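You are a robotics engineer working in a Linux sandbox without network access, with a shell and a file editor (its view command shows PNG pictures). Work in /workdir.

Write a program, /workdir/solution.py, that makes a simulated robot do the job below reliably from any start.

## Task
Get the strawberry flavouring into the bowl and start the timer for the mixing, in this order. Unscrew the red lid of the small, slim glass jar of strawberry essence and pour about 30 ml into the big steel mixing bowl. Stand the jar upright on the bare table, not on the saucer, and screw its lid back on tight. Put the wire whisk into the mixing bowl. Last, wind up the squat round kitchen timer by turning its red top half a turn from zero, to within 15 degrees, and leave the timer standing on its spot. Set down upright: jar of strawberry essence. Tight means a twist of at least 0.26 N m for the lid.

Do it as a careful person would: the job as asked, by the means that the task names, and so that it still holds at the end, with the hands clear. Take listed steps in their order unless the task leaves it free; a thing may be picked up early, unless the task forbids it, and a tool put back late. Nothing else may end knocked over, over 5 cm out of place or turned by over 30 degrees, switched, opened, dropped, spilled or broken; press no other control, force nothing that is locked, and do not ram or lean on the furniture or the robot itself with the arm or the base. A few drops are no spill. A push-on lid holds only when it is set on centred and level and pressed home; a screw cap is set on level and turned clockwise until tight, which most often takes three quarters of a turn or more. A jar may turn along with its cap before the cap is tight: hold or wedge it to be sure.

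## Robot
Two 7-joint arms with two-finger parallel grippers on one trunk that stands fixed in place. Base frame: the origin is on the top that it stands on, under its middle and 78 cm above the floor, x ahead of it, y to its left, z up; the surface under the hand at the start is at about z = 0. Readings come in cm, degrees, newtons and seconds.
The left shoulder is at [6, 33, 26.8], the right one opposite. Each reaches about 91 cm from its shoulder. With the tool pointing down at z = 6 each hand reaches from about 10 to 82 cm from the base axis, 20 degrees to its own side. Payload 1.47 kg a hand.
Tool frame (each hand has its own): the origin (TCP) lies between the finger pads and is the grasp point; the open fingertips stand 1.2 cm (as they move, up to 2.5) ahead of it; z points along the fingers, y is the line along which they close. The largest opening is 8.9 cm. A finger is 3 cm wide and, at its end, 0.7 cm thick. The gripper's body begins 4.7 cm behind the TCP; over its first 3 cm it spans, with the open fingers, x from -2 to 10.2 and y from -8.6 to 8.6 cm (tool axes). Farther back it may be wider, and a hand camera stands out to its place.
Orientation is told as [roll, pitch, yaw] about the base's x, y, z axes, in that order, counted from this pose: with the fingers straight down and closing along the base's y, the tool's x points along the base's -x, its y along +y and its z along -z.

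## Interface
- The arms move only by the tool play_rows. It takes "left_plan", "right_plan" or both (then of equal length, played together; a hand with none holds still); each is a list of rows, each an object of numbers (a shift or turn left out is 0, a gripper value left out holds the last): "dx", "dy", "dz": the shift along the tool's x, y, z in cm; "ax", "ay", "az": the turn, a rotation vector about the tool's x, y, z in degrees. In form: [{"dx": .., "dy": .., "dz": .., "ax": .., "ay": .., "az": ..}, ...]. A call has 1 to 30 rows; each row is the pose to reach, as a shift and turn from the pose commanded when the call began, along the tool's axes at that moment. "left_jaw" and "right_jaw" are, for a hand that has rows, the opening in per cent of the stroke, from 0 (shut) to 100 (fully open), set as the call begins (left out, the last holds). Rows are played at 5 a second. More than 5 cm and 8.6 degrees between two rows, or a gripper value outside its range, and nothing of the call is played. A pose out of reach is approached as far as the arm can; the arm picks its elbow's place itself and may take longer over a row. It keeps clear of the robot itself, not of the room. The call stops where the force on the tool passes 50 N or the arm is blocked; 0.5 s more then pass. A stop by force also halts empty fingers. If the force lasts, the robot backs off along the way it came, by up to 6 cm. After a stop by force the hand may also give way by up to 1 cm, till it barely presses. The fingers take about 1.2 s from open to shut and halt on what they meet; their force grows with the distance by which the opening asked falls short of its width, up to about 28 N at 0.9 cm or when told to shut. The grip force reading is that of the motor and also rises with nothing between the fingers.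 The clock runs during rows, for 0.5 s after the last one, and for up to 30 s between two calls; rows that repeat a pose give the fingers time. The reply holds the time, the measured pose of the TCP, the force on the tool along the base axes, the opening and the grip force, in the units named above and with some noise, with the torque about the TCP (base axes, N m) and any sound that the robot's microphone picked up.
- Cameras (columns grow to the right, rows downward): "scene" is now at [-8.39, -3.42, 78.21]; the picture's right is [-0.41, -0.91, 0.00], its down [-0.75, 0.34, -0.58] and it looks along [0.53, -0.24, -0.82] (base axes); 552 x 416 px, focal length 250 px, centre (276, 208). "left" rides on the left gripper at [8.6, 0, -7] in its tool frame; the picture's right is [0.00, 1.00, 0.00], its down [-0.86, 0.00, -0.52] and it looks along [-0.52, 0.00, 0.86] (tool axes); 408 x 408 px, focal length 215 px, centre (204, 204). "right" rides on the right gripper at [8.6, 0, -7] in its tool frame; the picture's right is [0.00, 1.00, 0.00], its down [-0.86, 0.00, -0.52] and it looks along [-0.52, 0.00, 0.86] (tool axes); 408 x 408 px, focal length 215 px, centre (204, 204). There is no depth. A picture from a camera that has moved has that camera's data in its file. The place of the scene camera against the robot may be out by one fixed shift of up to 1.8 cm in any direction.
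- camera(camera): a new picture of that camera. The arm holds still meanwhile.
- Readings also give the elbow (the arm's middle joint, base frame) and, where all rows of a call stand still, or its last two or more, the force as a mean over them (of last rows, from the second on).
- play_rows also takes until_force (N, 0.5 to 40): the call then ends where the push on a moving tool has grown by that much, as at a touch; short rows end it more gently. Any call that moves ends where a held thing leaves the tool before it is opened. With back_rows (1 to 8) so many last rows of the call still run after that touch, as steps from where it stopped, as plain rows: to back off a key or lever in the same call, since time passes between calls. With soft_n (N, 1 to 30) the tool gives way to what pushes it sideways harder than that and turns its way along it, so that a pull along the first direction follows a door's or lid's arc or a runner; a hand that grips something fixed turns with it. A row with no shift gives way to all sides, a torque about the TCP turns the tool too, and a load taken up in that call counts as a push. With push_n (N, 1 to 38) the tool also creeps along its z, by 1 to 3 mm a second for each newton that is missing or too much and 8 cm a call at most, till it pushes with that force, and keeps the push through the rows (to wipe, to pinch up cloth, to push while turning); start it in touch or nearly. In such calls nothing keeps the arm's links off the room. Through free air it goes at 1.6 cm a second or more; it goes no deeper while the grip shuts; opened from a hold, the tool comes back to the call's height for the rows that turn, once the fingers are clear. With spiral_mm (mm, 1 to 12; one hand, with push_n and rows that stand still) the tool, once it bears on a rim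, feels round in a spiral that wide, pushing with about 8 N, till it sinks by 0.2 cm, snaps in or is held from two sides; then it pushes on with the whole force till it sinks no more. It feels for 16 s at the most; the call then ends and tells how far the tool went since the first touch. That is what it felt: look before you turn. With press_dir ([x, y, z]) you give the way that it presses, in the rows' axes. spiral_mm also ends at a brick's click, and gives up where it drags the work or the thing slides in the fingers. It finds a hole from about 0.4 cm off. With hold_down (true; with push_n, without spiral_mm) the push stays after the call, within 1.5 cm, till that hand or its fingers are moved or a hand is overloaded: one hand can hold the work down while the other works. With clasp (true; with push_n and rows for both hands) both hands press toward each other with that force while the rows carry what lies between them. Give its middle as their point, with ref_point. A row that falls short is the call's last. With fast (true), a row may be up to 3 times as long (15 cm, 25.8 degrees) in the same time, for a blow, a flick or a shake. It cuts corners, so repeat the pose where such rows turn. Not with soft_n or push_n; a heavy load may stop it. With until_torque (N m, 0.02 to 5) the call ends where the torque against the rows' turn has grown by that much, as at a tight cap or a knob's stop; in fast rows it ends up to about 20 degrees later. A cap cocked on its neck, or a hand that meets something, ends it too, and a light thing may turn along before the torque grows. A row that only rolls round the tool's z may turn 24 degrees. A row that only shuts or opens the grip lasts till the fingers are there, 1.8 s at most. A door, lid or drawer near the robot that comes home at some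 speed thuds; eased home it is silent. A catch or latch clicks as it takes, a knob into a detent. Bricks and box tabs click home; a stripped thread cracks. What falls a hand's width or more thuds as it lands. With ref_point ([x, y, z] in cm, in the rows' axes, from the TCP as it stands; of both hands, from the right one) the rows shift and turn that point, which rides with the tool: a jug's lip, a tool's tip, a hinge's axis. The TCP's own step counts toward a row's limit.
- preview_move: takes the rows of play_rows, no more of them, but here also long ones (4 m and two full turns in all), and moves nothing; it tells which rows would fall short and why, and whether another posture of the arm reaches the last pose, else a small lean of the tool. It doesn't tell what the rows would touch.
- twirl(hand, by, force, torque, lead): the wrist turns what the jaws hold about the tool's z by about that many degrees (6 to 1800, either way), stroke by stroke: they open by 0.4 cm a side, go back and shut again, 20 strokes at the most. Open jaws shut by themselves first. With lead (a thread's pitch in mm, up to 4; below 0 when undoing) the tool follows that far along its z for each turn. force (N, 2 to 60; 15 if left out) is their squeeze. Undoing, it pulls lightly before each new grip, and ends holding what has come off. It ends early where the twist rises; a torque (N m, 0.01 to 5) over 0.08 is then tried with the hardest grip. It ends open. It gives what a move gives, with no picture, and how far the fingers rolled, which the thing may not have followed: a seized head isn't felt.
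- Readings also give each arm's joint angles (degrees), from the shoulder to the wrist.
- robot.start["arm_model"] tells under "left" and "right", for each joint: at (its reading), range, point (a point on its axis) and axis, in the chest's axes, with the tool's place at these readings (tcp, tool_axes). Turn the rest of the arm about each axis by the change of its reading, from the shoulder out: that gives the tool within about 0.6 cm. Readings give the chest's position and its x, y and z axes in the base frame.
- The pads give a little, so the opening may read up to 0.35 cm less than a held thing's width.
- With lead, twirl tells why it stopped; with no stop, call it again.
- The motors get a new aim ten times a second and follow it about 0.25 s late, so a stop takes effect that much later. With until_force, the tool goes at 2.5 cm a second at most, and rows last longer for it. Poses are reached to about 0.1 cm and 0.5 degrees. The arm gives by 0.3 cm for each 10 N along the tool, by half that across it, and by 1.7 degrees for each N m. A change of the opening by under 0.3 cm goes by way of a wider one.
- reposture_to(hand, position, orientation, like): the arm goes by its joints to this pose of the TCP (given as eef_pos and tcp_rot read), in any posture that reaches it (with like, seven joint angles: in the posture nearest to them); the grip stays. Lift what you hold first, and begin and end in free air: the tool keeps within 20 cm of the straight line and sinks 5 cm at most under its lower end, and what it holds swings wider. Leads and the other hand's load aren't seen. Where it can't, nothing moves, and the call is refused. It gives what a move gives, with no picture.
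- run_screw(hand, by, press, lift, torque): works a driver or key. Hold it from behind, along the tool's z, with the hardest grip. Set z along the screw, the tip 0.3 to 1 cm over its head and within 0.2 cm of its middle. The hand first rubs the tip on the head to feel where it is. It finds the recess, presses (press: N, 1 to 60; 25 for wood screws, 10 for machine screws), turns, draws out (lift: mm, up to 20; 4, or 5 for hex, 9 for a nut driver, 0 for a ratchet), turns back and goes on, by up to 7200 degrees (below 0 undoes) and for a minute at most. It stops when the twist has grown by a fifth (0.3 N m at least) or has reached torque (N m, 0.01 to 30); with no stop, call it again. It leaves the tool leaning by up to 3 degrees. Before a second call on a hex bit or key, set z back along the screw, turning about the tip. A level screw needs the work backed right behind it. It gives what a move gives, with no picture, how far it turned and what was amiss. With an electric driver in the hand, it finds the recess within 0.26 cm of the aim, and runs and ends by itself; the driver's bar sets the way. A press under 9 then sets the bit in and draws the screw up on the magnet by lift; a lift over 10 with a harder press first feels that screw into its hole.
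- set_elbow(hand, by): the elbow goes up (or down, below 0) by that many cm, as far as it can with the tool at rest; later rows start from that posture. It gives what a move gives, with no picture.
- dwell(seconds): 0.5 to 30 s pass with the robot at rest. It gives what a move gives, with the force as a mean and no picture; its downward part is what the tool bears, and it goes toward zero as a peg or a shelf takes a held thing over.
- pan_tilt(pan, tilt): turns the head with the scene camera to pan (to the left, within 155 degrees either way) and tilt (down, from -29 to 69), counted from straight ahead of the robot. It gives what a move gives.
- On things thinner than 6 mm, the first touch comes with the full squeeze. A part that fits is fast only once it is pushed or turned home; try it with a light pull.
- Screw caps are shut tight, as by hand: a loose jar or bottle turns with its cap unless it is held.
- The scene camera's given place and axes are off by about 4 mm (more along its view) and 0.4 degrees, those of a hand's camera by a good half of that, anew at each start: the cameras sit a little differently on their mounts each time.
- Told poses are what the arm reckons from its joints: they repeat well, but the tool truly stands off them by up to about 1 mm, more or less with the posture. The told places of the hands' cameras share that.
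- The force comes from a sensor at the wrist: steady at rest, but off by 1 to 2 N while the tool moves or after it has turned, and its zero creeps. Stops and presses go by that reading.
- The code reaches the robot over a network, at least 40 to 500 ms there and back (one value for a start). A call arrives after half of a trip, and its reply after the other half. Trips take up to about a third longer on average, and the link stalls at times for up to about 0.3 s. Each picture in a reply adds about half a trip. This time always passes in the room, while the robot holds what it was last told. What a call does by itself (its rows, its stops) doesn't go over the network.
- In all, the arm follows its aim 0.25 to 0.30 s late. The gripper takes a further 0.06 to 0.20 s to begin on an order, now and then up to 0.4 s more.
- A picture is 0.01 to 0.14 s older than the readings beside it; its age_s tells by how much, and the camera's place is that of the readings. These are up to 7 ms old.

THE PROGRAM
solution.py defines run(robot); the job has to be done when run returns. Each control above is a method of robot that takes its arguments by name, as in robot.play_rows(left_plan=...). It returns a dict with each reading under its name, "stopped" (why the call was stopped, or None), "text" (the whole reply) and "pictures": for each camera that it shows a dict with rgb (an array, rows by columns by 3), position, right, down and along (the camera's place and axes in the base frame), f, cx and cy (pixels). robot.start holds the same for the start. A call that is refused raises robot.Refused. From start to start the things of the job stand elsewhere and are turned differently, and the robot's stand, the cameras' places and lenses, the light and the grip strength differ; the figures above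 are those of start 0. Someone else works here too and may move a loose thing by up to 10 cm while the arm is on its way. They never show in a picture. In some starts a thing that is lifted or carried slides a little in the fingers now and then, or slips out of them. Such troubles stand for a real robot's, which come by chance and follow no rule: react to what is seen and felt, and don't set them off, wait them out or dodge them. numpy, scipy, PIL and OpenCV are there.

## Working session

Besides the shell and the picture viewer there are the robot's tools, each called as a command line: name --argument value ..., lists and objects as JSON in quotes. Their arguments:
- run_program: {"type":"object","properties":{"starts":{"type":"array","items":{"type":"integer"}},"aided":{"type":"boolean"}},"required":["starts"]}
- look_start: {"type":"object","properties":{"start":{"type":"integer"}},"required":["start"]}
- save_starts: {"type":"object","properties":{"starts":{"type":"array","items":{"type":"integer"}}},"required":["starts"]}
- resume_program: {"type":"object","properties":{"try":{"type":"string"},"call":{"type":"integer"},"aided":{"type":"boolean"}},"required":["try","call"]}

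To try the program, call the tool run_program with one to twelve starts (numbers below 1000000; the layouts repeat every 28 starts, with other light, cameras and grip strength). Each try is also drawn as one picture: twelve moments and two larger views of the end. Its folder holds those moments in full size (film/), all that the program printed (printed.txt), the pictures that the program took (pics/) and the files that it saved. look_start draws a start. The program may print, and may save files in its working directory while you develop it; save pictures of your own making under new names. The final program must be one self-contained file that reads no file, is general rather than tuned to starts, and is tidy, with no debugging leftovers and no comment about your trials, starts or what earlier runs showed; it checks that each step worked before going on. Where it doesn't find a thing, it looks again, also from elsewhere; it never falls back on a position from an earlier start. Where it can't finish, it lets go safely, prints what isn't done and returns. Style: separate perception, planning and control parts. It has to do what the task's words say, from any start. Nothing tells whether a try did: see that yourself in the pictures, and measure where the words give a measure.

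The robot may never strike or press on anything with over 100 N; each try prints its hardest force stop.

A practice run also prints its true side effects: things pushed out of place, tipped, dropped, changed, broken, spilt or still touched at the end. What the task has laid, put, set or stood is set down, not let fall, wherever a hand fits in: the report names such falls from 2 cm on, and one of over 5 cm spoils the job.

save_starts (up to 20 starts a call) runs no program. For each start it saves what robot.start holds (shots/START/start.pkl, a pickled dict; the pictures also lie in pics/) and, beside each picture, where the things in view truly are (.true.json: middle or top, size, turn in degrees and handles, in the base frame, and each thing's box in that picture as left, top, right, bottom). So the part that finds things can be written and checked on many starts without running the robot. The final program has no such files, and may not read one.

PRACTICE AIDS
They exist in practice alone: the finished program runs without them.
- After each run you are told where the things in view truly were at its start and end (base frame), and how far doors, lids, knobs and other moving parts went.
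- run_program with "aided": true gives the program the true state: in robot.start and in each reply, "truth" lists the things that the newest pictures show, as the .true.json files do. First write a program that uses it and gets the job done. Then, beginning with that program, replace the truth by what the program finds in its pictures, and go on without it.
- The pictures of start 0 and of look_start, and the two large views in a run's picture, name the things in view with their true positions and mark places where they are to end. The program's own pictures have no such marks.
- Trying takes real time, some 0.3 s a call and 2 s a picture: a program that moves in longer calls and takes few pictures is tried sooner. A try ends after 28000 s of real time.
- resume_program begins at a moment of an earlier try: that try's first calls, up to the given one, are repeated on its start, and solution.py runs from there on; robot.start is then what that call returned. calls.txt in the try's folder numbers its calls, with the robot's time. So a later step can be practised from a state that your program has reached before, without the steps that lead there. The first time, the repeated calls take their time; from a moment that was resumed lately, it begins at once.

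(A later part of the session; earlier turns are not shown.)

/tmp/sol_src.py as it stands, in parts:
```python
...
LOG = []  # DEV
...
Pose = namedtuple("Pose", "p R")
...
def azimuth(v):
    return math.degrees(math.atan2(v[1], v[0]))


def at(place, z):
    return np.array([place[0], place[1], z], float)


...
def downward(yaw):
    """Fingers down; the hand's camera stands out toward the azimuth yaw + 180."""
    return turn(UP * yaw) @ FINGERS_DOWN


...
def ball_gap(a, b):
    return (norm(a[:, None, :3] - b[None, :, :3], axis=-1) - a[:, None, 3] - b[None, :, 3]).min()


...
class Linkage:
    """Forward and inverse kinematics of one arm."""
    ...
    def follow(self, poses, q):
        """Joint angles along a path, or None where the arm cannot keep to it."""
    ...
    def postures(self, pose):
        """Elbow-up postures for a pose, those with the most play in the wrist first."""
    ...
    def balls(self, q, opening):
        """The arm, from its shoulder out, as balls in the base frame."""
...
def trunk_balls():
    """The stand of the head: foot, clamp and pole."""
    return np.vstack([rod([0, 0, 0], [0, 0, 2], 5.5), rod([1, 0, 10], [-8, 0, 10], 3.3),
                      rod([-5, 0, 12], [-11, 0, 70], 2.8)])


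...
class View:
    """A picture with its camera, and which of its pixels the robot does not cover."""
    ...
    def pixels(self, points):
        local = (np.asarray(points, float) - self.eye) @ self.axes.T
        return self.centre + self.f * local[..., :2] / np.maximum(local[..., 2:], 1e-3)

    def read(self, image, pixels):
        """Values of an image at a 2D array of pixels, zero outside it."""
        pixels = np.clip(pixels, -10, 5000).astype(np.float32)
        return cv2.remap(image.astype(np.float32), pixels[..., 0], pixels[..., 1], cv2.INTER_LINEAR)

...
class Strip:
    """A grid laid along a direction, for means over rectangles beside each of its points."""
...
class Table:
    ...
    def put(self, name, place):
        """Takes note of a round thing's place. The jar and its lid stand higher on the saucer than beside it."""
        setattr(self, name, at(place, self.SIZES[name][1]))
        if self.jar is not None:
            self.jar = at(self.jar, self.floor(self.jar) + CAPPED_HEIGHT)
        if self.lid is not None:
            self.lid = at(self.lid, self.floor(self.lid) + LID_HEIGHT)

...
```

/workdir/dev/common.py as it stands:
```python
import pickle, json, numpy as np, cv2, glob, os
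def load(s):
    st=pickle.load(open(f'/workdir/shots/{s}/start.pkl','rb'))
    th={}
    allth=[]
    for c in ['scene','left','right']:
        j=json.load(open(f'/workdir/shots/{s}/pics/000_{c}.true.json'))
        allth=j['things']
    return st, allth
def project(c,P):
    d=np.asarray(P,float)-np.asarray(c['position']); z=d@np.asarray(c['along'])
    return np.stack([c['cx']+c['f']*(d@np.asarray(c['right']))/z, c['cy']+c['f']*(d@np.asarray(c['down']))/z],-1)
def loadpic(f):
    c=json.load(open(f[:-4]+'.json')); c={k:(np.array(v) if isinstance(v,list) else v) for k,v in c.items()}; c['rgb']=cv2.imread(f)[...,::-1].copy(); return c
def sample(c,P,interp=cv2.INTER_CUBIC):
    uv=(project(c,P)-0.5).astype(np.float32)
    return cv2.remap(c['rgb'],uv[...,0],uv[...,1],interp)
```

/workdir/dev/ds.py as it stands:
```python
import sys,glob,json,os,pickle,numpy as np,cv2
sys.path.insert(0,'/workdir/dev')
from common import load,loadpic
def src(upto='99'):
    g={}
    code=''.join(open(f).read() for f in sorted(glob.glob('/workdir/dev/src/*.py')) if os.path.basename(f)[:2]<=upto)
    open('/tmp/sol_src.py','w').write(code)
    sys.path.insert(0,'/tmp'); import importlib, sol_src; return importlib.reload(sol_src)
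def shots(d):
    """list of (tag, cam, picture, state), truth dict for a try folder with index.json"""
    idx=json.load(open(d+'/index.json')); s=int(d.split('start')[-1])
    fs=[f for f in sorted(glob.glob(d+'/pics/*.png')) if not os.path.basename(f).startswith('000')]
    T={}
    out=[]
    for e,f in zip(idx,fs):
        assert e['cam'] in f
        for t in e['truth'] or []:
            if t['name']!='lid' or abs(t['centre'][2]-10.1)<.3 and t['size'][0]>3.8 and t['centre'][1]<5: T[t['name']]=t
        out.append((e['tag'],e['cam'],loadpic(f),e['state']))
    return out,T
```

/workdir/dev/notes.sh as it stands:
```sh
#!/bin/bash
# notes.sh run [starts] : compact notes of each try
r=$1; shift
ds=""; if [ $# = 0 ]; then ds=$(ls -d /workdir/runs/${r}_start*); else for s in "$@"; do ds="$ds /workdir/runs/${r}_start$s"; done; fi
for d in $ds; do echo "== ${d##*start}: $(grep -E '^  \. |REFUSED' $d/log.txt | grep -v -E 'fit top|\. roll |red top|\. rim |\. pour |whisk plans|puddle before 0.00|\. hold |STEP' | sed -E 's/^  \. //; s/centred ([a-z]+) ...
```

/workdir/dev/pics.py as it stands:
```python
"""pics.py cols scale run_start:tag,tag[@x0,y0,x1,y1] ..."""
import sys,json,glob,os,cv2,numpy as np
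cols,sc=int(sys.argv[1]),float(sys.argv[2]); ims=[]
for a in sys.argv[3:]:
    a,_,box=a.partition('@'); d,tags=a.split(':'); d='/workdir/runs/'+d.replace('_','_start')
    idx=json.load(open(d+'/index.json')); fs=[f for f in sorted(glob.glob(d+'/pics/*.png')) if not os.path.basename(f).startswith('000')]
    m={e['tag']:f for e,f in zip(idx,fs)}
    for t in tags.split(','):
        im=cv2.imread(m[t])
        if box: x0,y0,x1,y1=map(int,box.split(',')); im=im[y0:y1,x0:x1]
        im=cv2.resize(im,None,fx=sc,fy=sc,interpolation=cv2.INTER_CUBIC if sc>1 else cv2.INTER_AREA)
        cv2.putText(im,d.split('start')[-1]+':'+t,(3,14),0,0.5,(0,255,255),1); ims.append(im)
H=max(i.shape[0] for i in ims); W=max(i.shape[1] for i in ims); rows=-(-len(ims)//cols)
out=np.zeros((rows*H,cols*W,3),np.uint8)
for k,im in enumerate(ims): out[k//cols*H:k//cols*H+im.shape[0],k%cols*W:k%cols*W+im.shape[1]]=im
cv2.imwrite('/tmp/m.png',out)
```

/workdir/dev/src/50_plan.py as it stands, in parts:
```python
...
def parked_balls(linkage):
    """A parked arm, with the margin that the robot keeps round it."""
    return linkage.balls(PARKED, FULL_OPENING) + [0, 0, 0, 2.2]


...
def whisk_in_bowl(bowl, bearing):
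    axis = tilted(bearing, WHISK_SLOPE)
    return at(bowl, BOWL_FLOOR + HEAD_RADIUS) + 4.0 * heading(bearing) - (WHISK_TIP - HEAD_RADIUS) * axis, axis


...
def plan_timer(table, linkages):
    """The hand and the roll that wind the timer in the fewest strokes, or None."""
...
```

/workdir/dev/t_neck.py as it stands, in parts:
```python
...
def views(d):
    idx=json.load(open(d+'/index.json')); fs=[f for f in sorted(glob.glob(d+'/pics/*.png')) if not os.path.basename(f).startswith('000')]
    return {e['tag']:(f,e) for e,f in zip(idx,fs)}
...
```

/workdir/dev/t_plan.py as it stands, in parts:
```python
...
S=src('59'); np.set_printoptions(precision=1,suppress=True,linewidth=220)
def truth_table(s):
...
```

```bash
cd /workdir && cat runs/023_start100/log.txt | cut -c1-190 | sed -n '/STEP put/,$p' | tail -42
```

```text
180 338.3 play {'right_jaw': 0.0} R [44.78,6.95,3.05] [0.0,14.9,-178.8] w0.0 g23.4 F[-0.06,-0.14,0.16] M[0.02,-0.03,0.01] q[50,28,-2,117,-23,26,67]
181 339.7 play {'right_jaw': 37.16} R [44.78,6.95,3.04] [0.0,14.9,-178.8] w3.28 g0.0 F[-0.07,-0.15,0.15] M[0.03,-0.02,0.01] q[50,28,-2,117,-23,26,67]
182 341.5 play  R [44.7,6.96,21.01] [-0.1,14.9,-178.8] w3.28 g0.1 F[-0.2,0.2,-0.2] M[-0.01,-0.04,0.0] q[48,10,2,110,-15,50,57]
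  . whisk plans 35 2.73
  . whisk plan right 75 41.89
183 343.5 play  R [44.65,7.0,33.89] [0.0,14.9,-178.8] w3.28 g0.0 F[-0.2,-0.1,-0.3] M[0.02,-0.04,0.01] q[47,7,3,94,-12,70,53]
184 344.3 repo  R [44.79,7.04,34.0] [0.0,14.9,-178.8] w3.28 g0.0 F[-0.2,-0.2,0.0] M[0.04,-0.05,0.01] q[47,7,3,93,-12,70,53]
185 346.0 play {'right_jaw': 100.0} R [44.78,6.95,21.0] [-0.1,15.0,-179.1] w8.88 g0.0 F[-0.1,-0.2,0.0] M[0.03,-0.04,0.02] q[46,10,3,110,-15,50,58]
186 pic right
  . whisk fit [43.41 10.17  1.4 ] 1.00 0.36
  . whisk plans 35 2.70
  . whisk plan right 75 41.89
187 348.7 play  R [44.74,6.93,33.94] [-0.1,14.9,-179.1] w8.88 g0.0 F[0.0,-0.3,-0.3] M[0.05,-0.02,0.01] q[46,7,5,94,-13,70,53]
188 349.6 repo  R [40.25,11.35,33.94] [-0.1,14.9,-178.2] w8.88 g0.1 F[-0.5,-0.3,-0.2] M[0.07,-0.08,0.01] q[50,9,8,91,-14,72,59]
189 351.2 play {'right_jaw': 100.0} R [40.2,11.4,21.05] [0.3,15.1,-178.0] w8.88 g0.0 F[-0.1,-0.1,0.0] M[0.03,-0.02,0.02] q[55,12,2,108,-16,53,64]
190 pic right
  . whisk fit [42.29 11.25  1.4 ] 2.00 0.38
191 353.4 play {'right_jaw': 100.0} R [39.6,11.32,11.1] [0.0,15.2,-178.6] w8.88 g0.1 F[-0.1,-0.1,0.1] M[0.02,-0.02,0.0] q[55,19,1,115,-21,38,70]
192 pic right
  . whisk fit [41.89 11.14  1.4 ] 1.00 0.40
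193 355.9 play {'right_jaw': 37.16} R [39.54,11.31,6.07] [0.1,15.0,-178.7] w3.25 g0.1 F[-0.1,-0.2,0.3] M[0.03,-0.01,0.01] q[56,25,0,116,-23,32,73]
194 358.2 play {'until_force': 5} R [39.6,11.19,3.81] [0.1,15.0,-178.7] w3.25 g0.0 F[0.2,-1.4,1.5] M[0.03,-0.03,-0.02] q[56,28,-1,116,-24,29,75]
    STOP stopped in row 9 (right hand): the force on the tool changed by as much as was asked; the commanded pose now lies on the row's line, as far along as t
  . nudge [ 0.02 -1.    0.  ] 3.81
195 359.5 play  R [39.59,10.8,3.94] [0.1,15.0,-178.7] w3.25 g0.1 F[-0.1,0.0,-0.1] M[0.01,-0.02,0.0] q[56,27,-1,117,-24,29,74]
196 360.6 play {'until_force': 5} R [39.57,10.85,3.82] [0.0,15.0,-178.7] w3.28 g0.3 F[0.1,0.2,0.6] M[0.03,0.01,0.0] q[56,27,-1,117,-24,29,74]
    STOP stopped in row 3 (right hand): the force on the tool changed by as much as was asked; the commanded pose now lies on the row's line, as far along as t
  . nudge [ 0.02 -1.    0.  ] 3.82
197 362.2 play  R [39.65,9.93,3.88] [0.1,15.0,-178.7] w3.28 g0.3 F[0.4,0.3,0.1] M[-0.03,0.05,-0.01] q[56,26,-1,119,-25,28,74]
198 363.6 play {'until_force': 5} R [39.59,9.9,3.04] [0.1,15.0,-179.2] w3.25 g0.1 F[-0.1,-0.2,0.0] M[0.01,-0.02,0.01] q[56,27,-2,119,-25,27,75]
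199 365.0 play {'right_jaw': 0.0} R [39.59,9.91,3.05] [0.1,15.0,-179.1] w2.04 g27.9 F[-0.19,0.04,0.22] M[0.02,0.0,0.01] q[56,27,-2,119,-25,27,75]
200 367.6 play  R [35.56,9.91,6.08] [0.1,15.0,-179.2] w0.0 g23.1 F[0.0,0.0,0.0] M[0.01,-0.01,0.0] q[59,20,-1,124,-25,31,78]
    STOP stopped in row 6 (right hand): the held thing left the tool; the commanded pose is now the measured one
  . LOST the right hand lost what it held
201 368.3 play  R [35.63,9.98,6.14] [-0.1,15.2,-179.2] w0.0 g22.6 F[0.2,0.7,0.4] M[-0.1,-0.04,0.02] q[59,20,-1,123,-25,31,79]
    STOP stopped in row 1 (right hand): the held thing left the tool; the commanded pose is now the measured one
  . TROUBLE the right hand did not get to its place (stopped in row 1 (right hand): the held thing left the tool; the commanded pose is now the measured one)
202 369.7 play {'right_jaw': 33.78} R [35.54,9.91,6.04] [0.3,15.0,-179.1] w3.0 g0.1 F[-0.03,-0.19,-0.03] M[0.01,-0.03,0.01] q[59,20,0,123,-25,31,78]
203 371.3 play  R [35.57,9.94,20.91] [0.2,15.0,-179.1] w3.0 g0.0 F[0.0,-0.1,-0.2] M[0.03,-0.03,0.0] q[57,6,3,116,-17,52,69]
204 372.9 play  R [35.64,9.99,33.94] [0.2,15.0,-179.1] w3.0 g0.0 F[-0.4,0.1,0.0] M[-0.02,-0.07,0.0] q[57,2,4,99,-14,72,64]
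205 374.8 repo  R [39.83,-36.77,37.12] [0.5,-0.1,-179.2] w3.0 g0.1 F[0.3,-0.3,0.7] M[0.04,0.03,0.0] q[77,-53,-46,115,-37,105,33]
206 376.0 play {'left_jaw': 100.0} L [39.81,36.72,37.2] [-0.3,0.0,179.0] w8.88 g0.1 F[-0.36,-0.44,1.3] M[0.09,-0.02,-0.01] q[76,-53,-46,115,-37,105,33]
```

View /workdir/runs/023_start109/film.png

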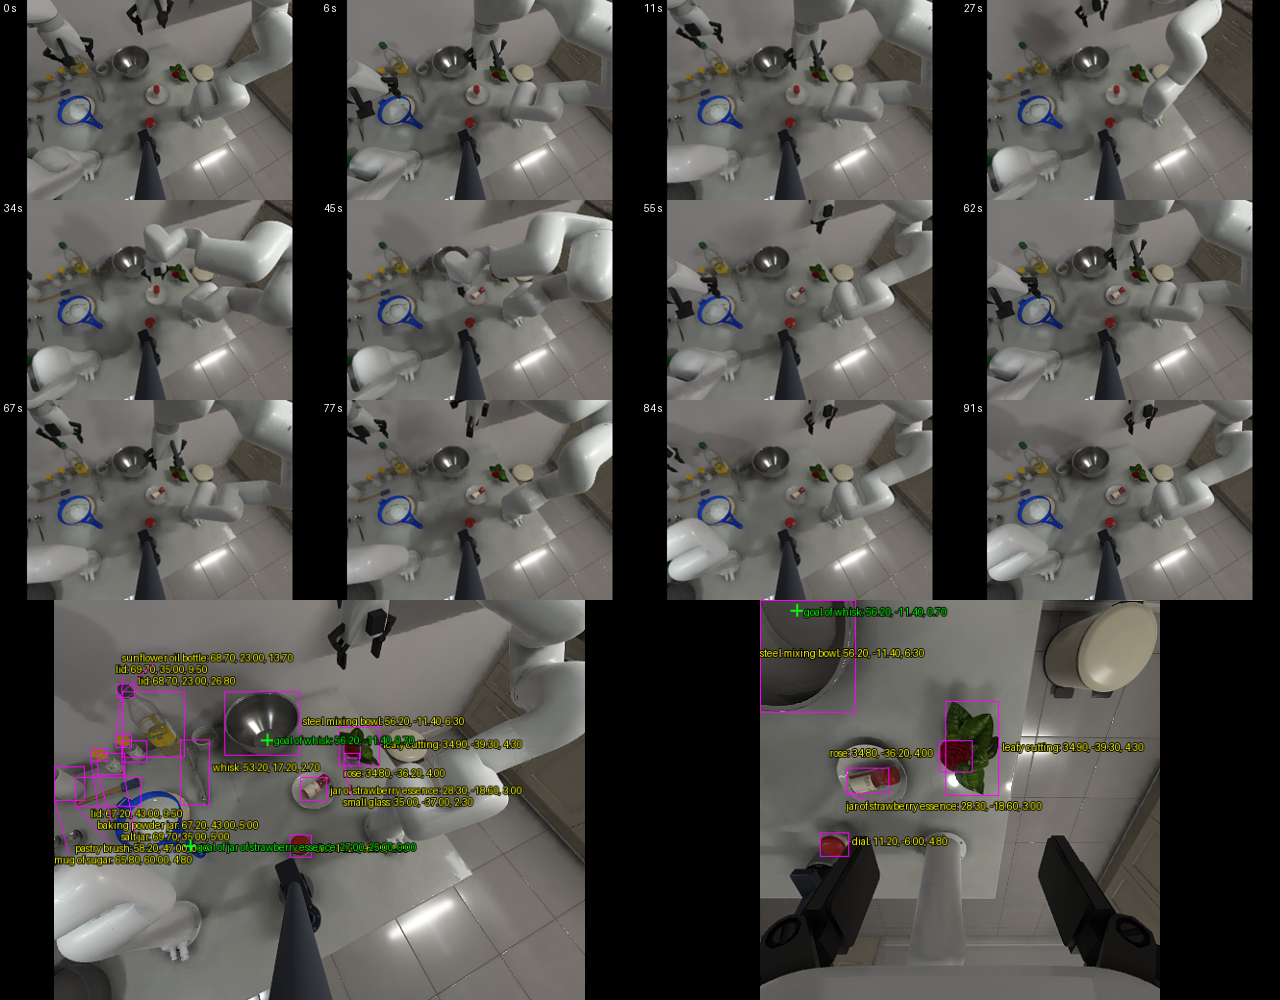

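```bash
cd /workdir && for d in runs/0*_start*; do [ -f $d/log.txt ] && awk -v d=${d#runs/} '/STEP/{s=$3" "$4" "$5} /left the tool/{print d, s, "|", substr(p,1,75)} {if($1 ~ /^[0-9]+$/) p=$0}' $d/log.txt; done; ls -d runs/0*_start* | wc -l; dev/notes.sh 023 | cut -c1-900
```

```text
014_start76 unscrew the lid | 24 43.1 play  R [31.12,-10.47,14.56] [0.1,-0.1,167.2] w0.0 g22.3 F[0.0,-0.1
018_start95 pour the essence | 86 152.9 play  L [35.27,-13.83,14.73] [0.0,78.2,70.3] w0.0 g20.4 F[0.1,-0.3
018_start98 unscrew the lid | 27 47.7 play  R [27.71,-22.66,14.51] [0.0,-0.3,152.0] w0.0 g14.8 F[-0.1,-0.
020_start98  | 27 487.6 play  R [34.31,11.52,6.15] [0.1,15.0,-179.1] w0.0 g22.5 F[-0.1,0.0
020_start98  | 54 543.5 play  R [33.47,11.41,6.12] [0.0,15.1,179.8] w0.0 g22.3 F[-0.2,0.0,
023_start100 put the whisk | 200 367.6 play  R [35.56,9.91,6.08] [0.1,15.0,-179.2] w0.0 g23.1 F[0.0,0.0,
023_start100 put the whisk | 201 368.3 play  R [35.63,9.98,6.14] [-0.1,15.2,-179.2] w0.0 g22.6 F[0.2,0.7
023_start100 put the whisk | 201 368.3 play  R [35.63,9.98,6.14] [-0.1,15.2,-179.2] w0.0 g22.6 F[0.2,0.7
023_start107 unscrew the lid | 27 45.3 play  R [24.15,-5.85,12.85] [-0.1,-0.3,166.9] w0.0 g23.3 F[0.0,0.1,
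023_start109 unscrew the lid | 27 45.4 play  R [26.0,-8.27,14.37] [0.3,-0.2,168.2] w0.0 g19.2 F[-0.2,0.0,0
101
== 100: whisk [47.35 8.4 1.4 ] 0 1.49;c-jar;res 0.09;MOVED bowl [50.3 -18.3 12.5];c-jar;res 0.10;pull 195 -6.08;pull 260 -6.72;pull 325 -0.04;lid on 0.10 0;puddle 1;stood [-0.04 0. 0.36];neck 0.86;c-lid;res 0.18;seat [0.11 -0.03 0.01];lid on 0.67 0.80;c-jar;res 0.12;screw 65.14 False;screw 130.28 False;screw 195.12 False;screw 251.66 True;tight 0.47;whisk plan right 75 41.89;whisk fit [47.55 8.4 1.4 ] 0 0.39;whisk fit [47.15 8.39 1.4 ] 1 0.40;nudge [0.02 -1. 0. ] 5.12;nudge [0.02 -1. 0. ] 4.10;whisk plan right 75 41.89;whisk fit [43.41 10.17 1.4 ] 1 0.36;whisk plan right 75 41.89;whisk fit [42.29 11.25 1.4 ] 2 0.38;whisk fit [41.89 11.14 1.4 ] 1 0.40;nudge [0.02 -1. 0. ] 3.81;nudge [0.02 -1. 0. ] 3.82;LOST the right hand lost what it held;TROUBLE the right hand did not get to its place (stopped in row 1 (right hand): the held thing left the tool; ;
== 101: whisk [44.73 11.62 1.4 ] 8 1.49;c-jar;res 0.03;c-jar;res 0.09;pull 220 -4.78;pull 275 -0.56;lid on 0.21 0;puddle 1;stood [0.02 -0.06 0.13];neck 0.92;c-lid;res 0.08;seat [0.05 -0.12 -0.04];lid on 0.53 0.77;c-jar;res 0.01;screw 55.12 False;screw 109.94 False;screw 164.67 False;screw 219.29 False;screw 249.31 True;tight 0.45;whisk plan right 65 15.67;whisk fit [44.9 11.58 1.4 ] -4 0.37;whisk fit [44.98 11.89 1.4 ] 0 0.42;whisk down True [-0.06 0.11 -0.16];in bowl 0.42;c-timer;res 0.03;wound 182.30;
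== 102: whisk [51.9 10.86 1.4 ] 8 1.41;c-jar;res 0.05;MOVED bowl [56.3 -18.3 12.5];c-jar;res 0.02;pull 225 -5.59;pull 300 -0.32;lid on 0.04 0;puddle 1;stood [-0.05 -0.02 -0.03];neck 0.90;c-lid;res 0.09;seat [-0. 0.06 0. ];lid on 0.74 0.81;c-jar;res 0.05;screw 75.26 False;screw 150.41 False;screw 225.57 False;screw 251.53 True;tight 0.45;whisk plan right 65 16.89;whisk fit [52.73 10.49 1.4 ] -4 0.47;whisk fit [52.73 10.79 1.4 ] 1 0.48;whisk down True [0.16 0.01 -0.36];in bowl 0.41;c-timer;res 0.08;wound 182.10;
== 103: whisk [43.85 11.9 1.4 ] 0 1.47;c-jar;res 0.13;c-jar;res 0.05;pull 195 -8.04;pull 260 -6.33;pull 325 -0.11;lid on 0.11 0;puddle 1;stood [-0.02 -0.01 0.07];neck 0.91;c-lid;res 0.16;seat [0.07 -0.01 -0.23];lid on 0.70 0.74;c-jar;res 0.15;screw 65.12 False;screw 130.14 False;screw 195.35 False;screw 250.17 True;tight 0.42;whisk plan right 75 10.25;whisk fit [44.25 11.9 1.4 ] 0 0.50;whisk fit [43.95 11.9 1.4 ] 0 0.49;whisk down True [0.03 0.04 0.43];in bowl 0.26;TROUBLE no room to take the timer;
== 104: whisk [51.9 19.95 1.4 ] 0 1.47;c-jar;res 0.03;c-jar;res 0.03;pull 270 -0.52;lid on 0.11 0;puddle 0.97;stood [-0. -0.04 -0.06];neck 0.92;c-lid;res 0.07;seat [0.1 -0.03 1.11];spiral [0.02 0.04 -0.03];lid on 0.79 0.81;c-jar;res 0.08;screw 89.79 False;screw 179.78 False;screw 249.27 True;tight 0.45;whisk plan right 55 21.23;whisk fit [52.7 19.92 1.4 ] -2 0.46;whisk fit [52.8 20.03 1.4 ] 0 0.49;nudge [-0. -1. -0.] 3.94;whisk plan right 55 21.23;whisk fit [46.69 23.17 1.4 ] 0 0.39;whisk plan right 47 -3.77;whisk fit [46.69 24.33 1.4 ] 14 0.27;whisk fit [46.89 23.22 1.4 ] 1 0.35;nudge [0.05 -1. -0. ] 3.61;nudge [0.05 -1. -0. ] 3.62;whisk down True [-0.01 0.04 -0.65];in bowl 0.34;c-timer;res 0.32;wound 182.30;
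== 105: whisk [50.85 19.25 1.4 ] 0 1.25;c-jar;res 0.10;c-jar;res 0.04;pull 220 -4.58;pull 275 -2.08;lid on 0.11 0;puddle 0.96;stood [0.01 -0.01 -0.01];neck 0.89;c-lid;res 0.11;seat [-0.13 0.06 -0.04];lid on 0.51 0.59;c-jar;res 0.13;screw 54.71 False;screw 109.72 False;screw 164.83 False;screw 219.54 False;screw 250.45 True;tight 0.48;whisk plan right 47 -6.98;whisk fit [53.03 18.57 1.4 ] -2 0.23;whisk fit [53.01 19.07 1.4 ] 1 0.47;whisk down True [-0.09 -0.06 -0.58];in bowl 0.45;c-timer;res 0.12;wound 182.60;
== 106: whisk [51.9 10.5 1.4] 0 1.39;c-jar;res 0.01;c-jar;res 0.04;pull 220 -6.83;pull 275 -0.21;lid on 0.10 0;puddle 1;stood [0.01 -0.02 -0.01];neck 0.86;c-lid;res 0.05;seat [-0.02 0. 0.02];lid on 0.80 0.79;c-jar;res 0.09;screw 55.02 False;screw 109.94 False;screw 164.76 False;screw 219.98 False;screw 251.01 True;tight 0.43;whisk plan right 65 -8.12;whisk fit [52.86 9.83 1.4 ] -6 0.47;whisk fit [52.86 10.13 1.4 ] 1 0.49;whisk down True [-0.1 -0.02 -0.41];in bowl 0.40;c-timer;res 0.18;wound 182.50;
== 107: whisk [47.35 17.15 1.4 ] 0 1.50;c-jar;res 0.12;LOST the right hand lost what it held;c-jar;res 0.11;c-jar;res 0.09;pull 225 -7.14;pull 270 -7.49;pull 315 -0.04;lid on 0.20 0;puddle 1;stood [0.02 0.04 0.08];neck 0.88;c-lid;res 0.16;seat [0.01 0.07 -0.06];lid on 0.40 0.70;c-jar;res 0.11;screw 44.74 False;screw 89.58 False;screw 134.52 False;screw 179.26 False;screw 224.10 False;screw 250.95 True;tight 0.42;whisk plan right 65 -4.04;whisk fit [47.77 16.51 1.4 ] -6 0.44;whisk fit [47.47 16.91 1.4 ] 1 0.43;whisk down True [-0. 0.04 -0.44];in bowl 0.36;c-timer;res 0.25;wound 182.50;
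== 108: whisk [43.15 11.9 1.4 ] 0 1.46;c-jar;res 0.10;c-jar;res 0.04;pull 195 -6.94;pull 260 -6.85;pull 325 0.05;lid on 0 0;puddle 0.99;stood [-0.02 -0.04 0.16];neck 0.90;c-lid;res 0.11;seat [0.03 -0.03 0.01];lid on 0.91 0.89;c-jar;res 0.14;screw 54.91 False;screw 109.72 False;screw 164.63 False;screw 219.54 False;screw 251.15 True;tight 0.44;whisk plan right 75 39.26;whisk fit [43.72 11.46 1.4 ] -4 0.29;whisk fit [43.52 11.66 1.4 ] 0 0.36;whisk down True [-0.08 0.05 -0.61];in bowl 0.39;c-timer;res 0.09;wound 61.10;wound 122;wound 182.60;
== 109: whisk [45.25 16.8 1.4 ] 0 1.50;c-jar;res 0.07;LOST the right hand lost what it held;TROUBLE the left hand could not roll (stopped in row 3 (left hand): the force on the tool passed its limit at ;
== 110: whisk [51.71 12.25 1.4 ] 8 1.35;c-jar;res 0.16;c-jar;res 0.14;pull 225 -7.36;pull 300 -2.17;lid on 0.04 0;puddle 1;stood [0.03 0.05 0.05];neck 0.92;c-lid;res 0.23;seat [0.13 0.02 -0.04];lid on 0.83 0.85;c-jar;res 0.20;screw 75.34 False;screw 150.48 False;screw 225.92 False;screw 250.97 True;tight 0.45;whisk plan right 65 17.32;whisk fit [52.77 11.7 1.4 ] -2 0.50;whisk fit [52.56 11.9 1.4 ] 1 0.54;whisk down True [0.09 -0.03 0.14];in bowl 0.48;c-timer;res 0.30;wound 182.50;
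== 111: whisk [52.15 11.6 1.4 ] 8 1.44;c-jar;res 0.14;c-jar;res 0.03;pull 225 -6.02;pull 270 -5.77;pull 315 -0.14;lid on 0.02 0;puddle 1;stood [0.03 -0.05 0. ];neck 0.85;c-lid;res 0.16;seat [0.06 0.05 1.11];spiral [0.05 0.3 -0.06];lid on 0.86 0.85;c-jar;res 0.14;screw 45.08 False;screw 89.85 False;screw 134.93 False;screw 179.81 False;screw 224.89 False;screw 249.76 True;tight 0.43;whisk plan right 65 14.21;whisk fit [53.1 11.22 1.4 ] -4 0.51;whisk fit [48.63 13.07 1.4 ] 9 0.36;whisk plan right 65 -10.79;whisk fit [44.61 13.65 1.4 ] 1 0.48;whisk fit [44.46 13.33 1.4 ] -7 0.47;whisk down True [0.01 0.04 0.04];in bowl 0.32;c-timer;res 0.20;wound 182.40;
```

```bash
cd /workdir && cat dev/t_plan.py; grep -n "red top\|hold \|roll " runs/023_start103/log.txt | head -20; rm -f /tmp/m.png; python dev/pics.py 3 1.05 023_109:36,37,43,49,54,35
```

```text
import sys,time; sys.path.insert(0,'/workdir/dev')
from ds import *
S=src('59'); np.set_printoptions(precision=1,suppress=True,linewidth=220)
def truth_table(s):
    st,th=load(s); T={}
    for c in ['scene','left','right']:
        for t in json.load(open(f'/workdir/shots/{s}/pics/000_{c}.true.json'))['things']:
            if t['name']!='lid': T[t['name']]=t
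    tb=S.Table(); c=lambda n:np.array(T[n]['centre'])
    tb.put('saucer',c('jar of strawberry essence')); tb.put('jar',tb.saucer); tb.put('bowl',c('steel mixing bowl')); tb.put('timer',c('dial'))
    wc=c('whisk'); tb.whisk=S.at(wc-[8,.2,0],1.4),S.tilted(0,-S.WHISK_PITCH)
    sv=wc+[-13.8,15.2,0]; tip=wc+[-33,3,0]
    tb.clutter=np.array([S.post(sv,11.5,6)]+[S.post(p,r,6) for p,r in zip(np.linspace(sv,tip,12),np.linspace(6,2.5,12))]+[S.post(wc+[12,-7,0],5,6),S.post(tb.jar+[10,-15,0],8,6)])
    return st,tb,np.array([S.post(wc+[15.5,5.8,0],3.8,27.7)])
def check(s,tb,st,bottle):
    L={h:S.Linkage(st,h) for h in S.HANDS}; t0=time.time(); S.LOG.clear()
    out=[s,'jar',tb.jar[:2],'tm',tb.timer[:2],'bowl',tb.bowl[:2]]
    for a,b in (('right','left'),('left','right')):
        r=S.plan_lid_roll(tb,'jar',L[a],S.parked_balls(L[b]))
        if r and S.gap(tb.jar,L[a].shoulder)>21: out+=['mover',a[0]]; break
    else: out+=['NO MOVER']
    h=S.plan_hold(tb,L['left'],L['right']); t1=time.time()
    if h is None: return out+['NO HOLD']
    out+=['S',h.spot[:2],h.bearing,'room %.1f'%S.holding_room(h.spot,h.bearing,tb.obstacles('jar')),'carry %.1f'%S.carrying_way(tb.jar,h.spot,tb.posts('jar'))[:,2].max()]
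    tb.put('jar',h.spot); pose=S.holding_pose(h.spot,h.bearing); q=L['left'].solve(pose,h.posture); lb=L['left'].balls(q,4.3)
    out+=['park %.1f'%S.ball_gap(lb,S.parked_balls(L['right']))]
    roll=S.plan_lid_roll(tb,'jar',L['right'],lb); out+=['roll %.0f'%(roll.first-roll.last)]
    st_=S.Pose(tb.jar+(S.LID_GRIP+S.LID_LIFT)*S.UP,S.downward(roll.first)); r=S.plan_lid_spot(tb,L['right'],st_,L['right'].solve(st_,roll.posture),lb); out+=['lid',('saucer' if tb.floor(r[-1].p) else r[-1].p[:2]) if r else 'NONE']
    if r:
        tb.put('lid',r[-1].p); r2=S.plan_lid_roll(tb,'lid',L['right'],lb); y=np.clip(roll.first,r2.last,r2.first); y2=np.clip(y,roll.last,roll.first)
        way=S.sweeping(S.at(tb.lid,16.05),y,S.at(tb.jar,16.05),y2); q0=np.array(r2.posture); q0[6]+=L['right'].sense*(y-r2.first)
        tr=L['right'].follow(S.between(way[0],way,3,7),L['right'].solve(way[0],q0)); out+=['span %.0f back %s'%(r2.first-r2.last, tr and '%.1f'%min(S.ball_gap(L['right'].balls(x,4),np.vstack([lb,S.trunk_balls()])) for x in tr))]
    w=S.watching_pose(L['right'],tb.bowl); ps=L['right'].postures(w)
    if not ps: return out+['NO WATCH']
    wb=L['right'].balls(ps[0],8.88); out+=['wgap %.1f'%S.ball_gap(wb,lb)]
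    up=S.shifted(pose,S.JAR_LIFT*S.UP); qu=L['left'].solve(up,q); b=S.plan_pour(tb,L['left'],up,qu,wb); out+=['pour',b]
    if b is not None:
        tr=L['left'].follow(S.between(up,S.pouring_poses(tb.bowl,b,(0,35,70,87)),6,15),qu); bodies=np.vstack([L['left'].balls(x,4.3) for x in [q,qu]+tr[::2]])
        out+=['bottle %.1f w %.1f'%(S.post_gap(bodies,bottle),S.ball_gap(bodies,wb))]
    tb.lid=None
    t2=time.time(); w=S.plan_whisk(tb,L); t3=time.time(); out+=['whisk',w and (w.hand[0],w.dip,round(w.bearing)),S.LOG[-1][12:]]
    if w: tb.whisk=S.whisk_in_bowl(tb.bowl,w.bearing)
    t=S.plan_timer(tb,L); out+=['timer',t and (t[0][0],round(t[1].first-t[1].last)),S.LOG[-1].split()[-1],np.diff([t0,t1,t2,t3,time.time()]).round()]
    return out
if __name__=='__main__':
  for s in map(int,sys.argv[1:]):
    st,tb,bottle=truth_table(s); print(*check(s,tb,st,bottle),flush=True)
15:  . red top 5.30 [  7.25 -19.5    5.3 ] 0.64
16:  . red top 11.00 [ 26.25 -23.25  11.  ] 0.48
21:  . roll [ 26.25 -23.25  11.9 ] 90 205.02 4.86
40:  . red top 5.30 [  6.75 -19.75   5.3 ] 0.65
42:  . roll [24.5 -7.  11.3] 65 361.95 1.26
43:  . hold [24.5 -7.   0. ] -170 0 65.00 4.01
62:  . roll [24.5 -7.  11.3] 65 361.95 1.24
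107:  . roll [ 26.75 -22.75   3.3 ] 270 205.89 2.48
140:  . red top 5.30 [  6.5  -20.75   5.3 ] 0.71
151:  . roll [24.56 -7.04 11.3 ] 65 361.82 1.16
152:  . roll [ 26.75 -22.75   3.3 ] 270 205.89 2.63
177:  . roll [24.56 -7.04 11.3 ] 65 361.82 1.19
```

View /tmp/m.png

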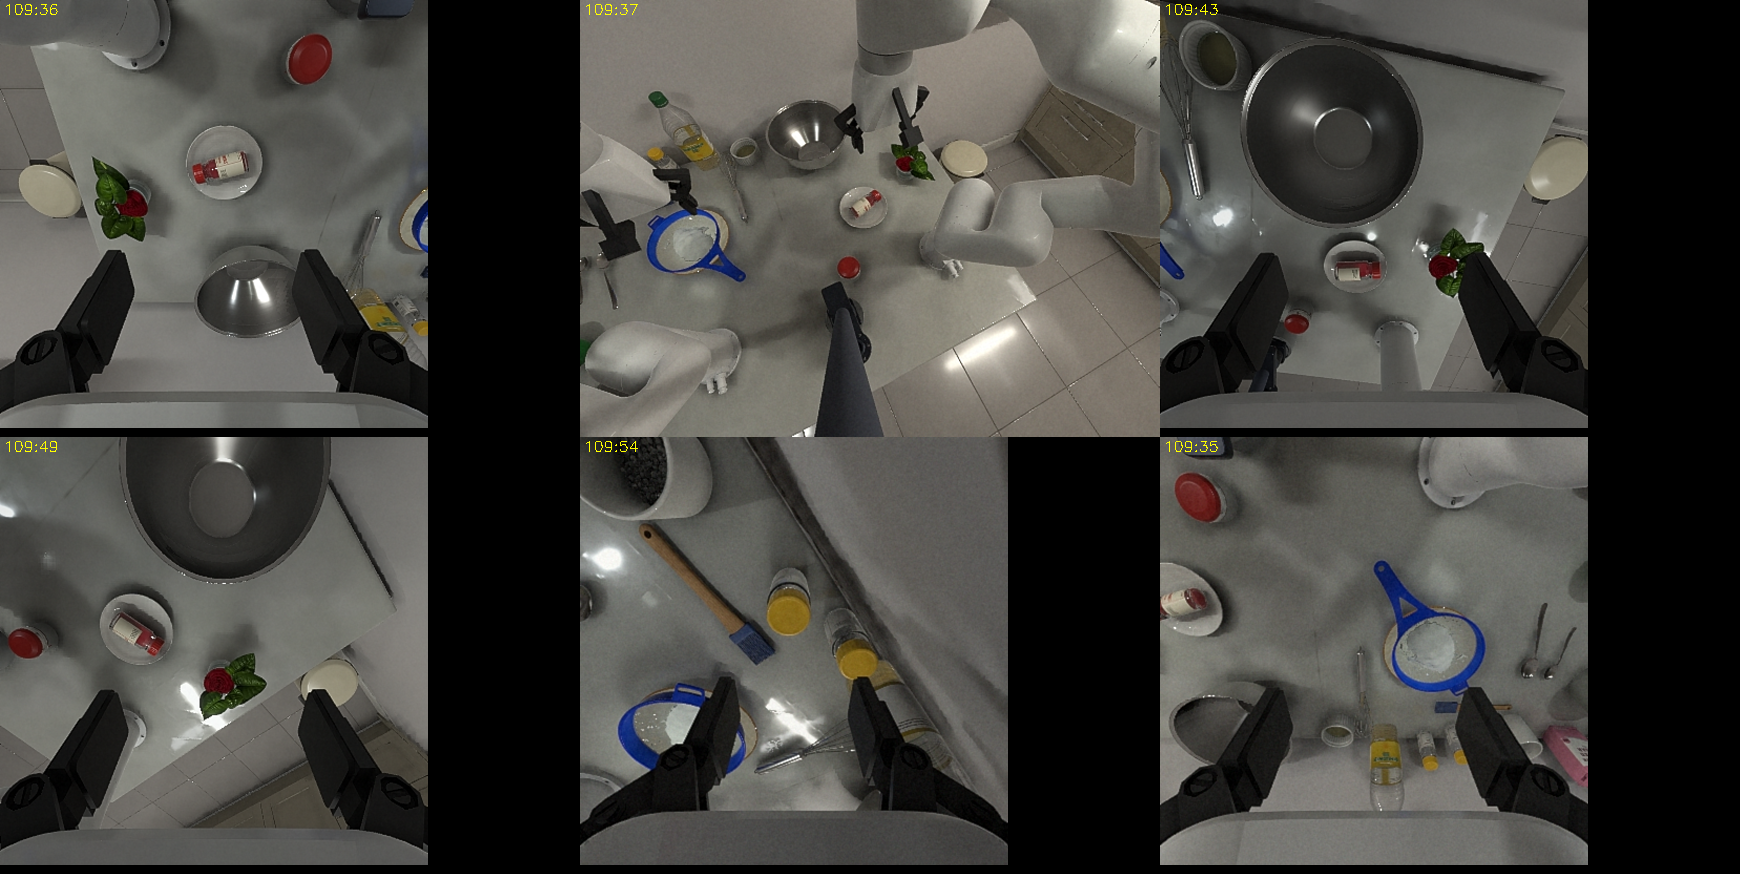

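```bash
cd /workdir/dev && export OMP_NUM_THREADS=1 && python t_plan.py 19 2>&1 | tail -2; cat ds.py; python - <<'EOF'
import sys; sys.path.insert(0,'/workdir/dev')
from t_plan import *
st,tb,b=truth_table(19); L={h:S.Linkage(st,h) for h in S.HANDS}
tb.put('jar',(24.6,-7)); tb.whisk=S.whisk_in_bowl(tb.bowl,10)
for tm in ((7.6,-19.2),(7.25,-19.5),(6.75,-19.75)):
    tb.put('timer',tm); S.LOG.clear(); t=S.plan_timer(tb,L); print(tm,t and t[0],S.LOG[-1:] )
    point=tb.timer+.1*S.UP; lk=L['left']; out=S.azimuth(point-lk.shoulder)+180
    ps=lk.postures(S.Pose(point,S.downward(out)))
    tr=lk.follow([S.Pose(S.at(point,z),S.downward(out)) for z in np.linspace(point[2],21,3)],ps[0])
    for nm,bd in (('arm',S.parked_balls(L['right'])),('trunk',S.trunk_balls())):
        print(nm,np.array([min(S.ball_gap(lk.balls(np.r_[q[:6],r],7.6),bd) for q in tr) for r in range(-165,166,15)]))
    print(tr[0])
EOF
python - <<'EOF'
import sys; sys.path.insert(0,'/workdir/dev')
from ds import *
for s in range(28):
    T={}
    for c in ['scene','left','right']:
        for t in json.load(open(f'/workdir/shots/{s}/pics/000_{c}.true.json'))['things']: T[t['name']]=t
    print(s,T['dial']['centre'][:2],T['jar of strawberry essence']['centre'][:2],T['work table']['centre'][:2] if 'centre' in T.get('work table',{}) else T.get('work table'),T.get('work table',{}).get('size'), end=' | ' if s%2==0 else '\n')
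EOF
```

```text
19 jar [ 26.8 -23. ] tm [  7.6 -19.2] bowl [ 60.9 -22.2] mover r S [24.5 -7. ] -170 room 4.2 carry 3.2 park 20.8 roll 65 lid saucer span 270 back 1.8 wgap 23.0 pour -80 bottle 8.8 w 17.3 whisk ('r', 75, 11) 22 1.83 timer ('l', 35) 0.37 [1. 1. 1. 1.]
import sys,glob,json,os,pickle,numpy as np,cv2
sys.path.insert(0,'/workdir/dev')
from common import load,loadpic
def src(upto='99'):
    g={}
    code=''.join(open(f).read() for f in sorted(glob.glob('/workdir/dev/src/*.py')) if os.path.basename(f)[:2]<=upto)
    open('/tmp/sol_src.py','w').write(code)
    sys.path.insert(0,'/tmp'); import importlib, sol_src; return importlib.reload(sol_src)
def shots(d):
    """list of (tag, cam, picture, state), truth dict for a try folder with index.json"""
    idx=json.load(open(d+'/index.json')); s=int(d.split('start')[-1])
    fs=[f for f in sorted(glob.glob(d+'/pics/*.png')) if not os.path.basename(f).startswith('000')]
    T={}
    out=[]
    for e,f in zip(idx,fs):
        assert e['cam'] in f
        for t in e['truth'] or []:
            if t['name']!='lid' or abs(t['centre'][2]-10.1)<.3 and t['size'][0]>3.8 and t['centre'][1]<5: T[t['name']]=t
        out.append((e['tag'],e['cam'],loadpic(f),e['state']))
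    return out,T
(7.6, -19.2) left ['roll [  7.6 -19.2   6. ] 35 229.41 0.37']
arm [ 1.1 -0.2 -1.2 -1.7 -1.9 -1.7 -0.9 -2.  -3.4 -4.2 -4.4 -4.3 -2.8 -0.7 -1.2 -1.7 -1.9 -1.7 -0.9  0.4  1.6  1.6  1.5]
trunk [6.9 7.3 7.4 7.4 7.4 7.4 7.4 7.4 7.4 7.4 7.4 7.4 7.4 7.4 7.4 7.4 7.4 7.4 7.4 7.4 7.4 7.4 7.4]
[ 88.6  23.3  -0.4 116.    0.2  40.6  -0.1]
(7.25, -19.5) None []
arm [ 0.7 -0.6 -1.5 -2.1 -2.3 -2.1 -1.4 -2.3 -3.7 -4.5 -4.8 -4.7 -3.3 -1.2 -1.5 -2.1 -2.3 -2.1 -1.4 -0.1  1.2  1.2  1.2]
trunk [7.  7.1 7.1 7.1 7.1 7.1 7.1 7.1 7.1 7.1 7.1 7.1 7.1 7.1 7.1 7.1 7.1 7.1 7.1 7.1 7.1 7.1 7.1]
[ 89.   23.8  -0.4 115.3   0.2  40.9  -0.1]
(6.75, -19.75) None []
arm [ 0.5 -0.9 -1.8 -2.5 -2.7 -2.5 -1.8 -2.5 -4.1 -4.9 -5.1 -5.1 -3.9 -1.8 -1.8 -2.5 -2.7 -2.5 -1.8 -0.6  0.9  0.9  0.9]
trunk [6.8 6.8 6.8 6.8 6.8 6.8 6.8 6.8 6.8 6.8 6.8 6.8 6.8 6.8 6.8 6.8 6.8 6.8 6.8 6.8 6.8 6.8 6.8]
[ 89.5  24.2  -0.4 114.7   0.2  41.1  -0.1]
0 [13.1, -4.0] [30.0, -24.1] {'name': 'work table', 'top': [32.0, 25.0, 0.0], 'size': [146.0, 86.0], 'yaw': -90.0} [146.0, 86.0] | 1 [13.2, -15.4] [30.5, -18.0] {'name': 'work table', 'top': [37.0, 25.0, 0.0], 'size': [146.0, 86.0], 'yaw': -90.0} [146.0, 86.0]
2 [29.1, -8.0] [32.7, -23.0] {'name': 'work table', 'top': [32.0, 20.0, 0.0], 'size': [146.0, 86.0], 'yaw': -90.0} [146.0, 86.0] | 3 [18.1, -3.9] [33.3, -18.0] {'name': 'work table', 'top': [32.0, 25.0, 0.0], 'size': [146.0, 86.0], 'yaw': -90.0} [146.0, 86.0]
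4 [13.7, -4.1] [35.0, -26.6] {'name': 'work table', 'top': [37.0, 20.0, 0.0], 'size': [146.0, 86.0], 'yaw': -90.0} [146.0, 86.0] | 5 [41.0, -8.6] [35.0, -24.3] {'name': 'work table', 'top': [37.0, 25.0, 0.0], 'size': [146.0, 86.0], 'yaw': -90.0} [146.0, 86.0]
6 [18.8, -9.3] [35.0, -21.7] {'name': 'work table', 'top': [37.0, 25.0, 0.0], 'size': [146.0, 86.0], 'yaw': -90.0} [146.0, 86.0] | 7 [9.6, -7.4] [30.0, -27.0] {'name': 'work table', 'top': [32.0, 20.0, 0.0], 'size': [146.0, 86.0], 'yaw': -90.0} [146.0, 86.0]
8 [27.4, 1.6] [28.5, -23.0] {'name': 'work table', 'top': [27.0, 20.0, 0.0], 'size': [146.0, 86.0], 'yaw': -90.0} [146.0, 86.0] | 9 [10.1, -17.2] [27.6, -23.0] None None
10 [35.6, -2.8] [35.0, -22.5] {'name': 'work table', 'top': [37.0, 25.0, 0.0], 'size': [146.0, 86.0], 'yaw': -90.0} [146.0, 86.0] | 11 [21.7, 0.7] [25.6, -23.0] {'name': 'work table', 'top': [32.0, 20.0, 0.0], 'size': [146.0, 86.0], 'yaw': -90.0} [146.0, 86.0]
12 [24.3, -9.4] [30.0, -27.4] {'name': 'work table', 'top': [32.0, 20.0, 0.0], 'size': [146.0, 86.0], 'yaw': -90.0} [146.0, 86.0] | 13 [26.4, -0.4] [38.5, -23.0] {'name': 'work table', 'top': [37.0, 20.0, 0.0], 'size': [146.0, 86.0], 'yaw': -90.0} [146.0, 86.0]
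14 [35.4, -6.0] [30.0, -25.9] {'name': 'work table', 'top': [32.0, 20.0, 0.0], 'size': [146.0, 86.0], 'yaw': -90.0} [146.0, 86.0] | 15 [21.1, -6.2] [30.0, -27.6] {'name': 'work table', 'top': [32.0, 20.0, 0.0], 'size': [146.0, 86.0], 'yaw': -90.0} [146.0, 86.0]
16 [35.4, -12.7] [30.0, -26.6] {'name': 'work table', 'top': [32.0, 20.0, 0.0], 'size': [146.0, 86.0], 'yaw': -90.0} [146.0, 86.0] | 17 [26.9, -3.5] [27.3, -23.0] {'name': 'work table', 'top': [32.0, 20.0, 0.0], 'size': [146.0, 86.0], 'yaw': -90.0} [146.0, 86.0]
18 [37.9, -5.2] [35.0, -23.7] {'name': 'work table', 'top': [37.0, 25.0, 0.0], 'size': [146.0, 86.0], 'yaw': -90.0} [146.0, 86.0] | 19 [7.6, -19.2] [26.8, -23.0] {'name': 'work table', 'top': [32.0, 20.0, 0.0], 'size': [146.0, 86.0], 'yaw': -90.0} [146.0, 86.0]
20 [42.7, 10.9] [35.0, -14.8] {'name': 'work table', 'top': [37.0, 25.0, 0.0], 'size': [146.0, 86.0], 'yaw': -90.0} [146.0, 86.0] | 21 [26.4, 2.4] [35.0, -15.6] {'name': 'work table', 'top': [37.0, 25.0, 0.0], 'size': [146.0, 86.0], 'yaw': -90.0} [146.0, 86.0]
22 [18.7, -13.0] [35.0, -24.6] {'name': 'work table', 'top': [37.0, 25.0, 0.0], 'size': [146.0, 86.0], 'yaw': -90.0} [146.0, 86.0] | 23 [10.6, 11.0] [30.0, -18.0] {'name': 'work table', 'top': [37.0, 25.0, 0.0], 'size': [146.0, 86.0], 'yaw': -90.0} [146.0, 86.0]
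24 [41.2, -12.2] [26.1, -23.0] {'name': 'work table', 'top': [32.0, 20.0, 0.0], 'size': [146.0, 86.0], 'yaw': -90.0} [146.0, 86.0] | 25 [11.2, -6.0] [28.2, -18.0] {'name': 'work table', 'top': [27.0, 25.0, 0.0], 'size': [146.0, 86.0], 'yaw': -90.0} [146.0, 86.0]
26 [32.2, -10.1] [35.0, -23.2] {'name': 'work table', 'top': [37.0, 25.0, 0.0], 'size': [146.0, 86.0], 'yaw': -90.0} [146.0, 86.0] | 27 [22.8, 0.8] [35.0, -23.0] {'name': 'work table', 'top': [37.0, 25.0, 0.0], 'size': [146.0, 86.0], 'yaw': -90.0} [146.0, 86.0]
```

```bash
cd /workdir/dev && export OMP_NUM_THREADS=1 && cat > t_ly.py <<'EOF'
from t_neck import *
m=views('/workdir/runs/023_start109'); ims=[]
for t in ('35','36','37','42','43','48','49'):
    f,e=m[t]; p=loadpic(f); v=S.View(p,np.zeros((0,4)))
    s=S.Strip(np.array([28.3,-18.6,3.0]),-90+0,0,10,0.08); px=v.pixels(s.points)
    rgb=np.dstack([v.read(p['rgb'][...,k],px) for k in (2,1,0)]).astype(np.uint8)
    red=np.clip(v.read(v.redness,px)*500,0,255).astype(np.uint8)
    ims.append(np.vstack([rgb,cv2.cvtColor(red,cv2.COLOR_GRAY2BGR)]))
cv2.imwrite('/tmp/m.png',np.hstack(ims))
EOF
rm -f /tmp/m.png; python t_ly.py; cat t_red.py | head -40
```

```text
import sys; sys.path.insert(0,'/workdir/dev')
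from ds import *
S=src('59'); np.set_printoptions(precision=2,suppress=True,linewidth=220)
st,_=load(0); L={h:S.Linkage(st,h) for h in S.HANDS}
def mk(p,s): return S.View(p,np.vstack([L[h].balls(np.array(s[h+'_joint angles']),s[h+'_gripper_width']) for h in S.HANDS]))
def survey(d,n=5):
    idx=json.load(open(d+'/index.json')); fs=[f for f in sorted(glob.glob(d+'/pics/*.png')) if not os.path.basename(f).startswith('000')]
    T={}
    for e in idx[:n]:
        for t in e['truth'] or []:
            if t['name']!='lid' and 'centre' in t: T[t['name']]=np.array(t['centre'])
    return [mk(loadpic(f),e['state']) for e,f in zip(idx[:n],fs)],T
def score(views,height,radius,lo,w,pen):
    cell=.25; points=S.sheet(S.TABLE,height,cell); r=np.hypot(*S.stencil(radius+1.8,cell)); disc,ring=r<.9*radius,(r>radius+.4)&(r<radius+1.5); total=seen=0
    for view in views:
        red,valid=view.flat(np.clip((view.redness-lo)/w,0,1),points); gaudy,_=view.flat(np.clip((view.colour-.1)/.1,0,1),points)
        total+=S.sweep(red*valid,disc)/disc.sum()-pen*S.sweep(gaudy*valid,ring)/ring.sum(); seen+=S.sweep(valid,disc)/disc.sum()
    return total/np.maximum(seen+.2,1),points
if __name__=='__main__':
    P=[(.1,.1,1),(.05,.05,1),(.03,.05,1),(.05,.05,1.5),(.03,.04,1.5)]; R=[]
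    for d in sorted(glob.glob('/workdir/runs/01[3-7]_*')):
        V,T=survey(d); row=[]
        for name,key,h,r,mask in (('jar','jar of strawberry essence',11,1.95,[S.post(T['dial'],3.1,5.9)]),('timer','dial',5.3,3.0,[])):
            W=[v.without(mask) for v in V]
            for p in P:
                sc,pts=score(W,h,r,*p); near=np.linalg.norm(pts[...,:2]-T[key][:2],axis=-1)<3
                row+=[sc[near].max(),sc[~near].max()]
        R.append(row)
    R=np.array(R).reshape(len(R),2,len(P),2)
    for k in range(2):
        for i,p in enumerate(P): print(k,p,'true',np.sort(R[:,k,i,0])[:4],'false',np.sort(R[:,k,i,1])[-4:])
```

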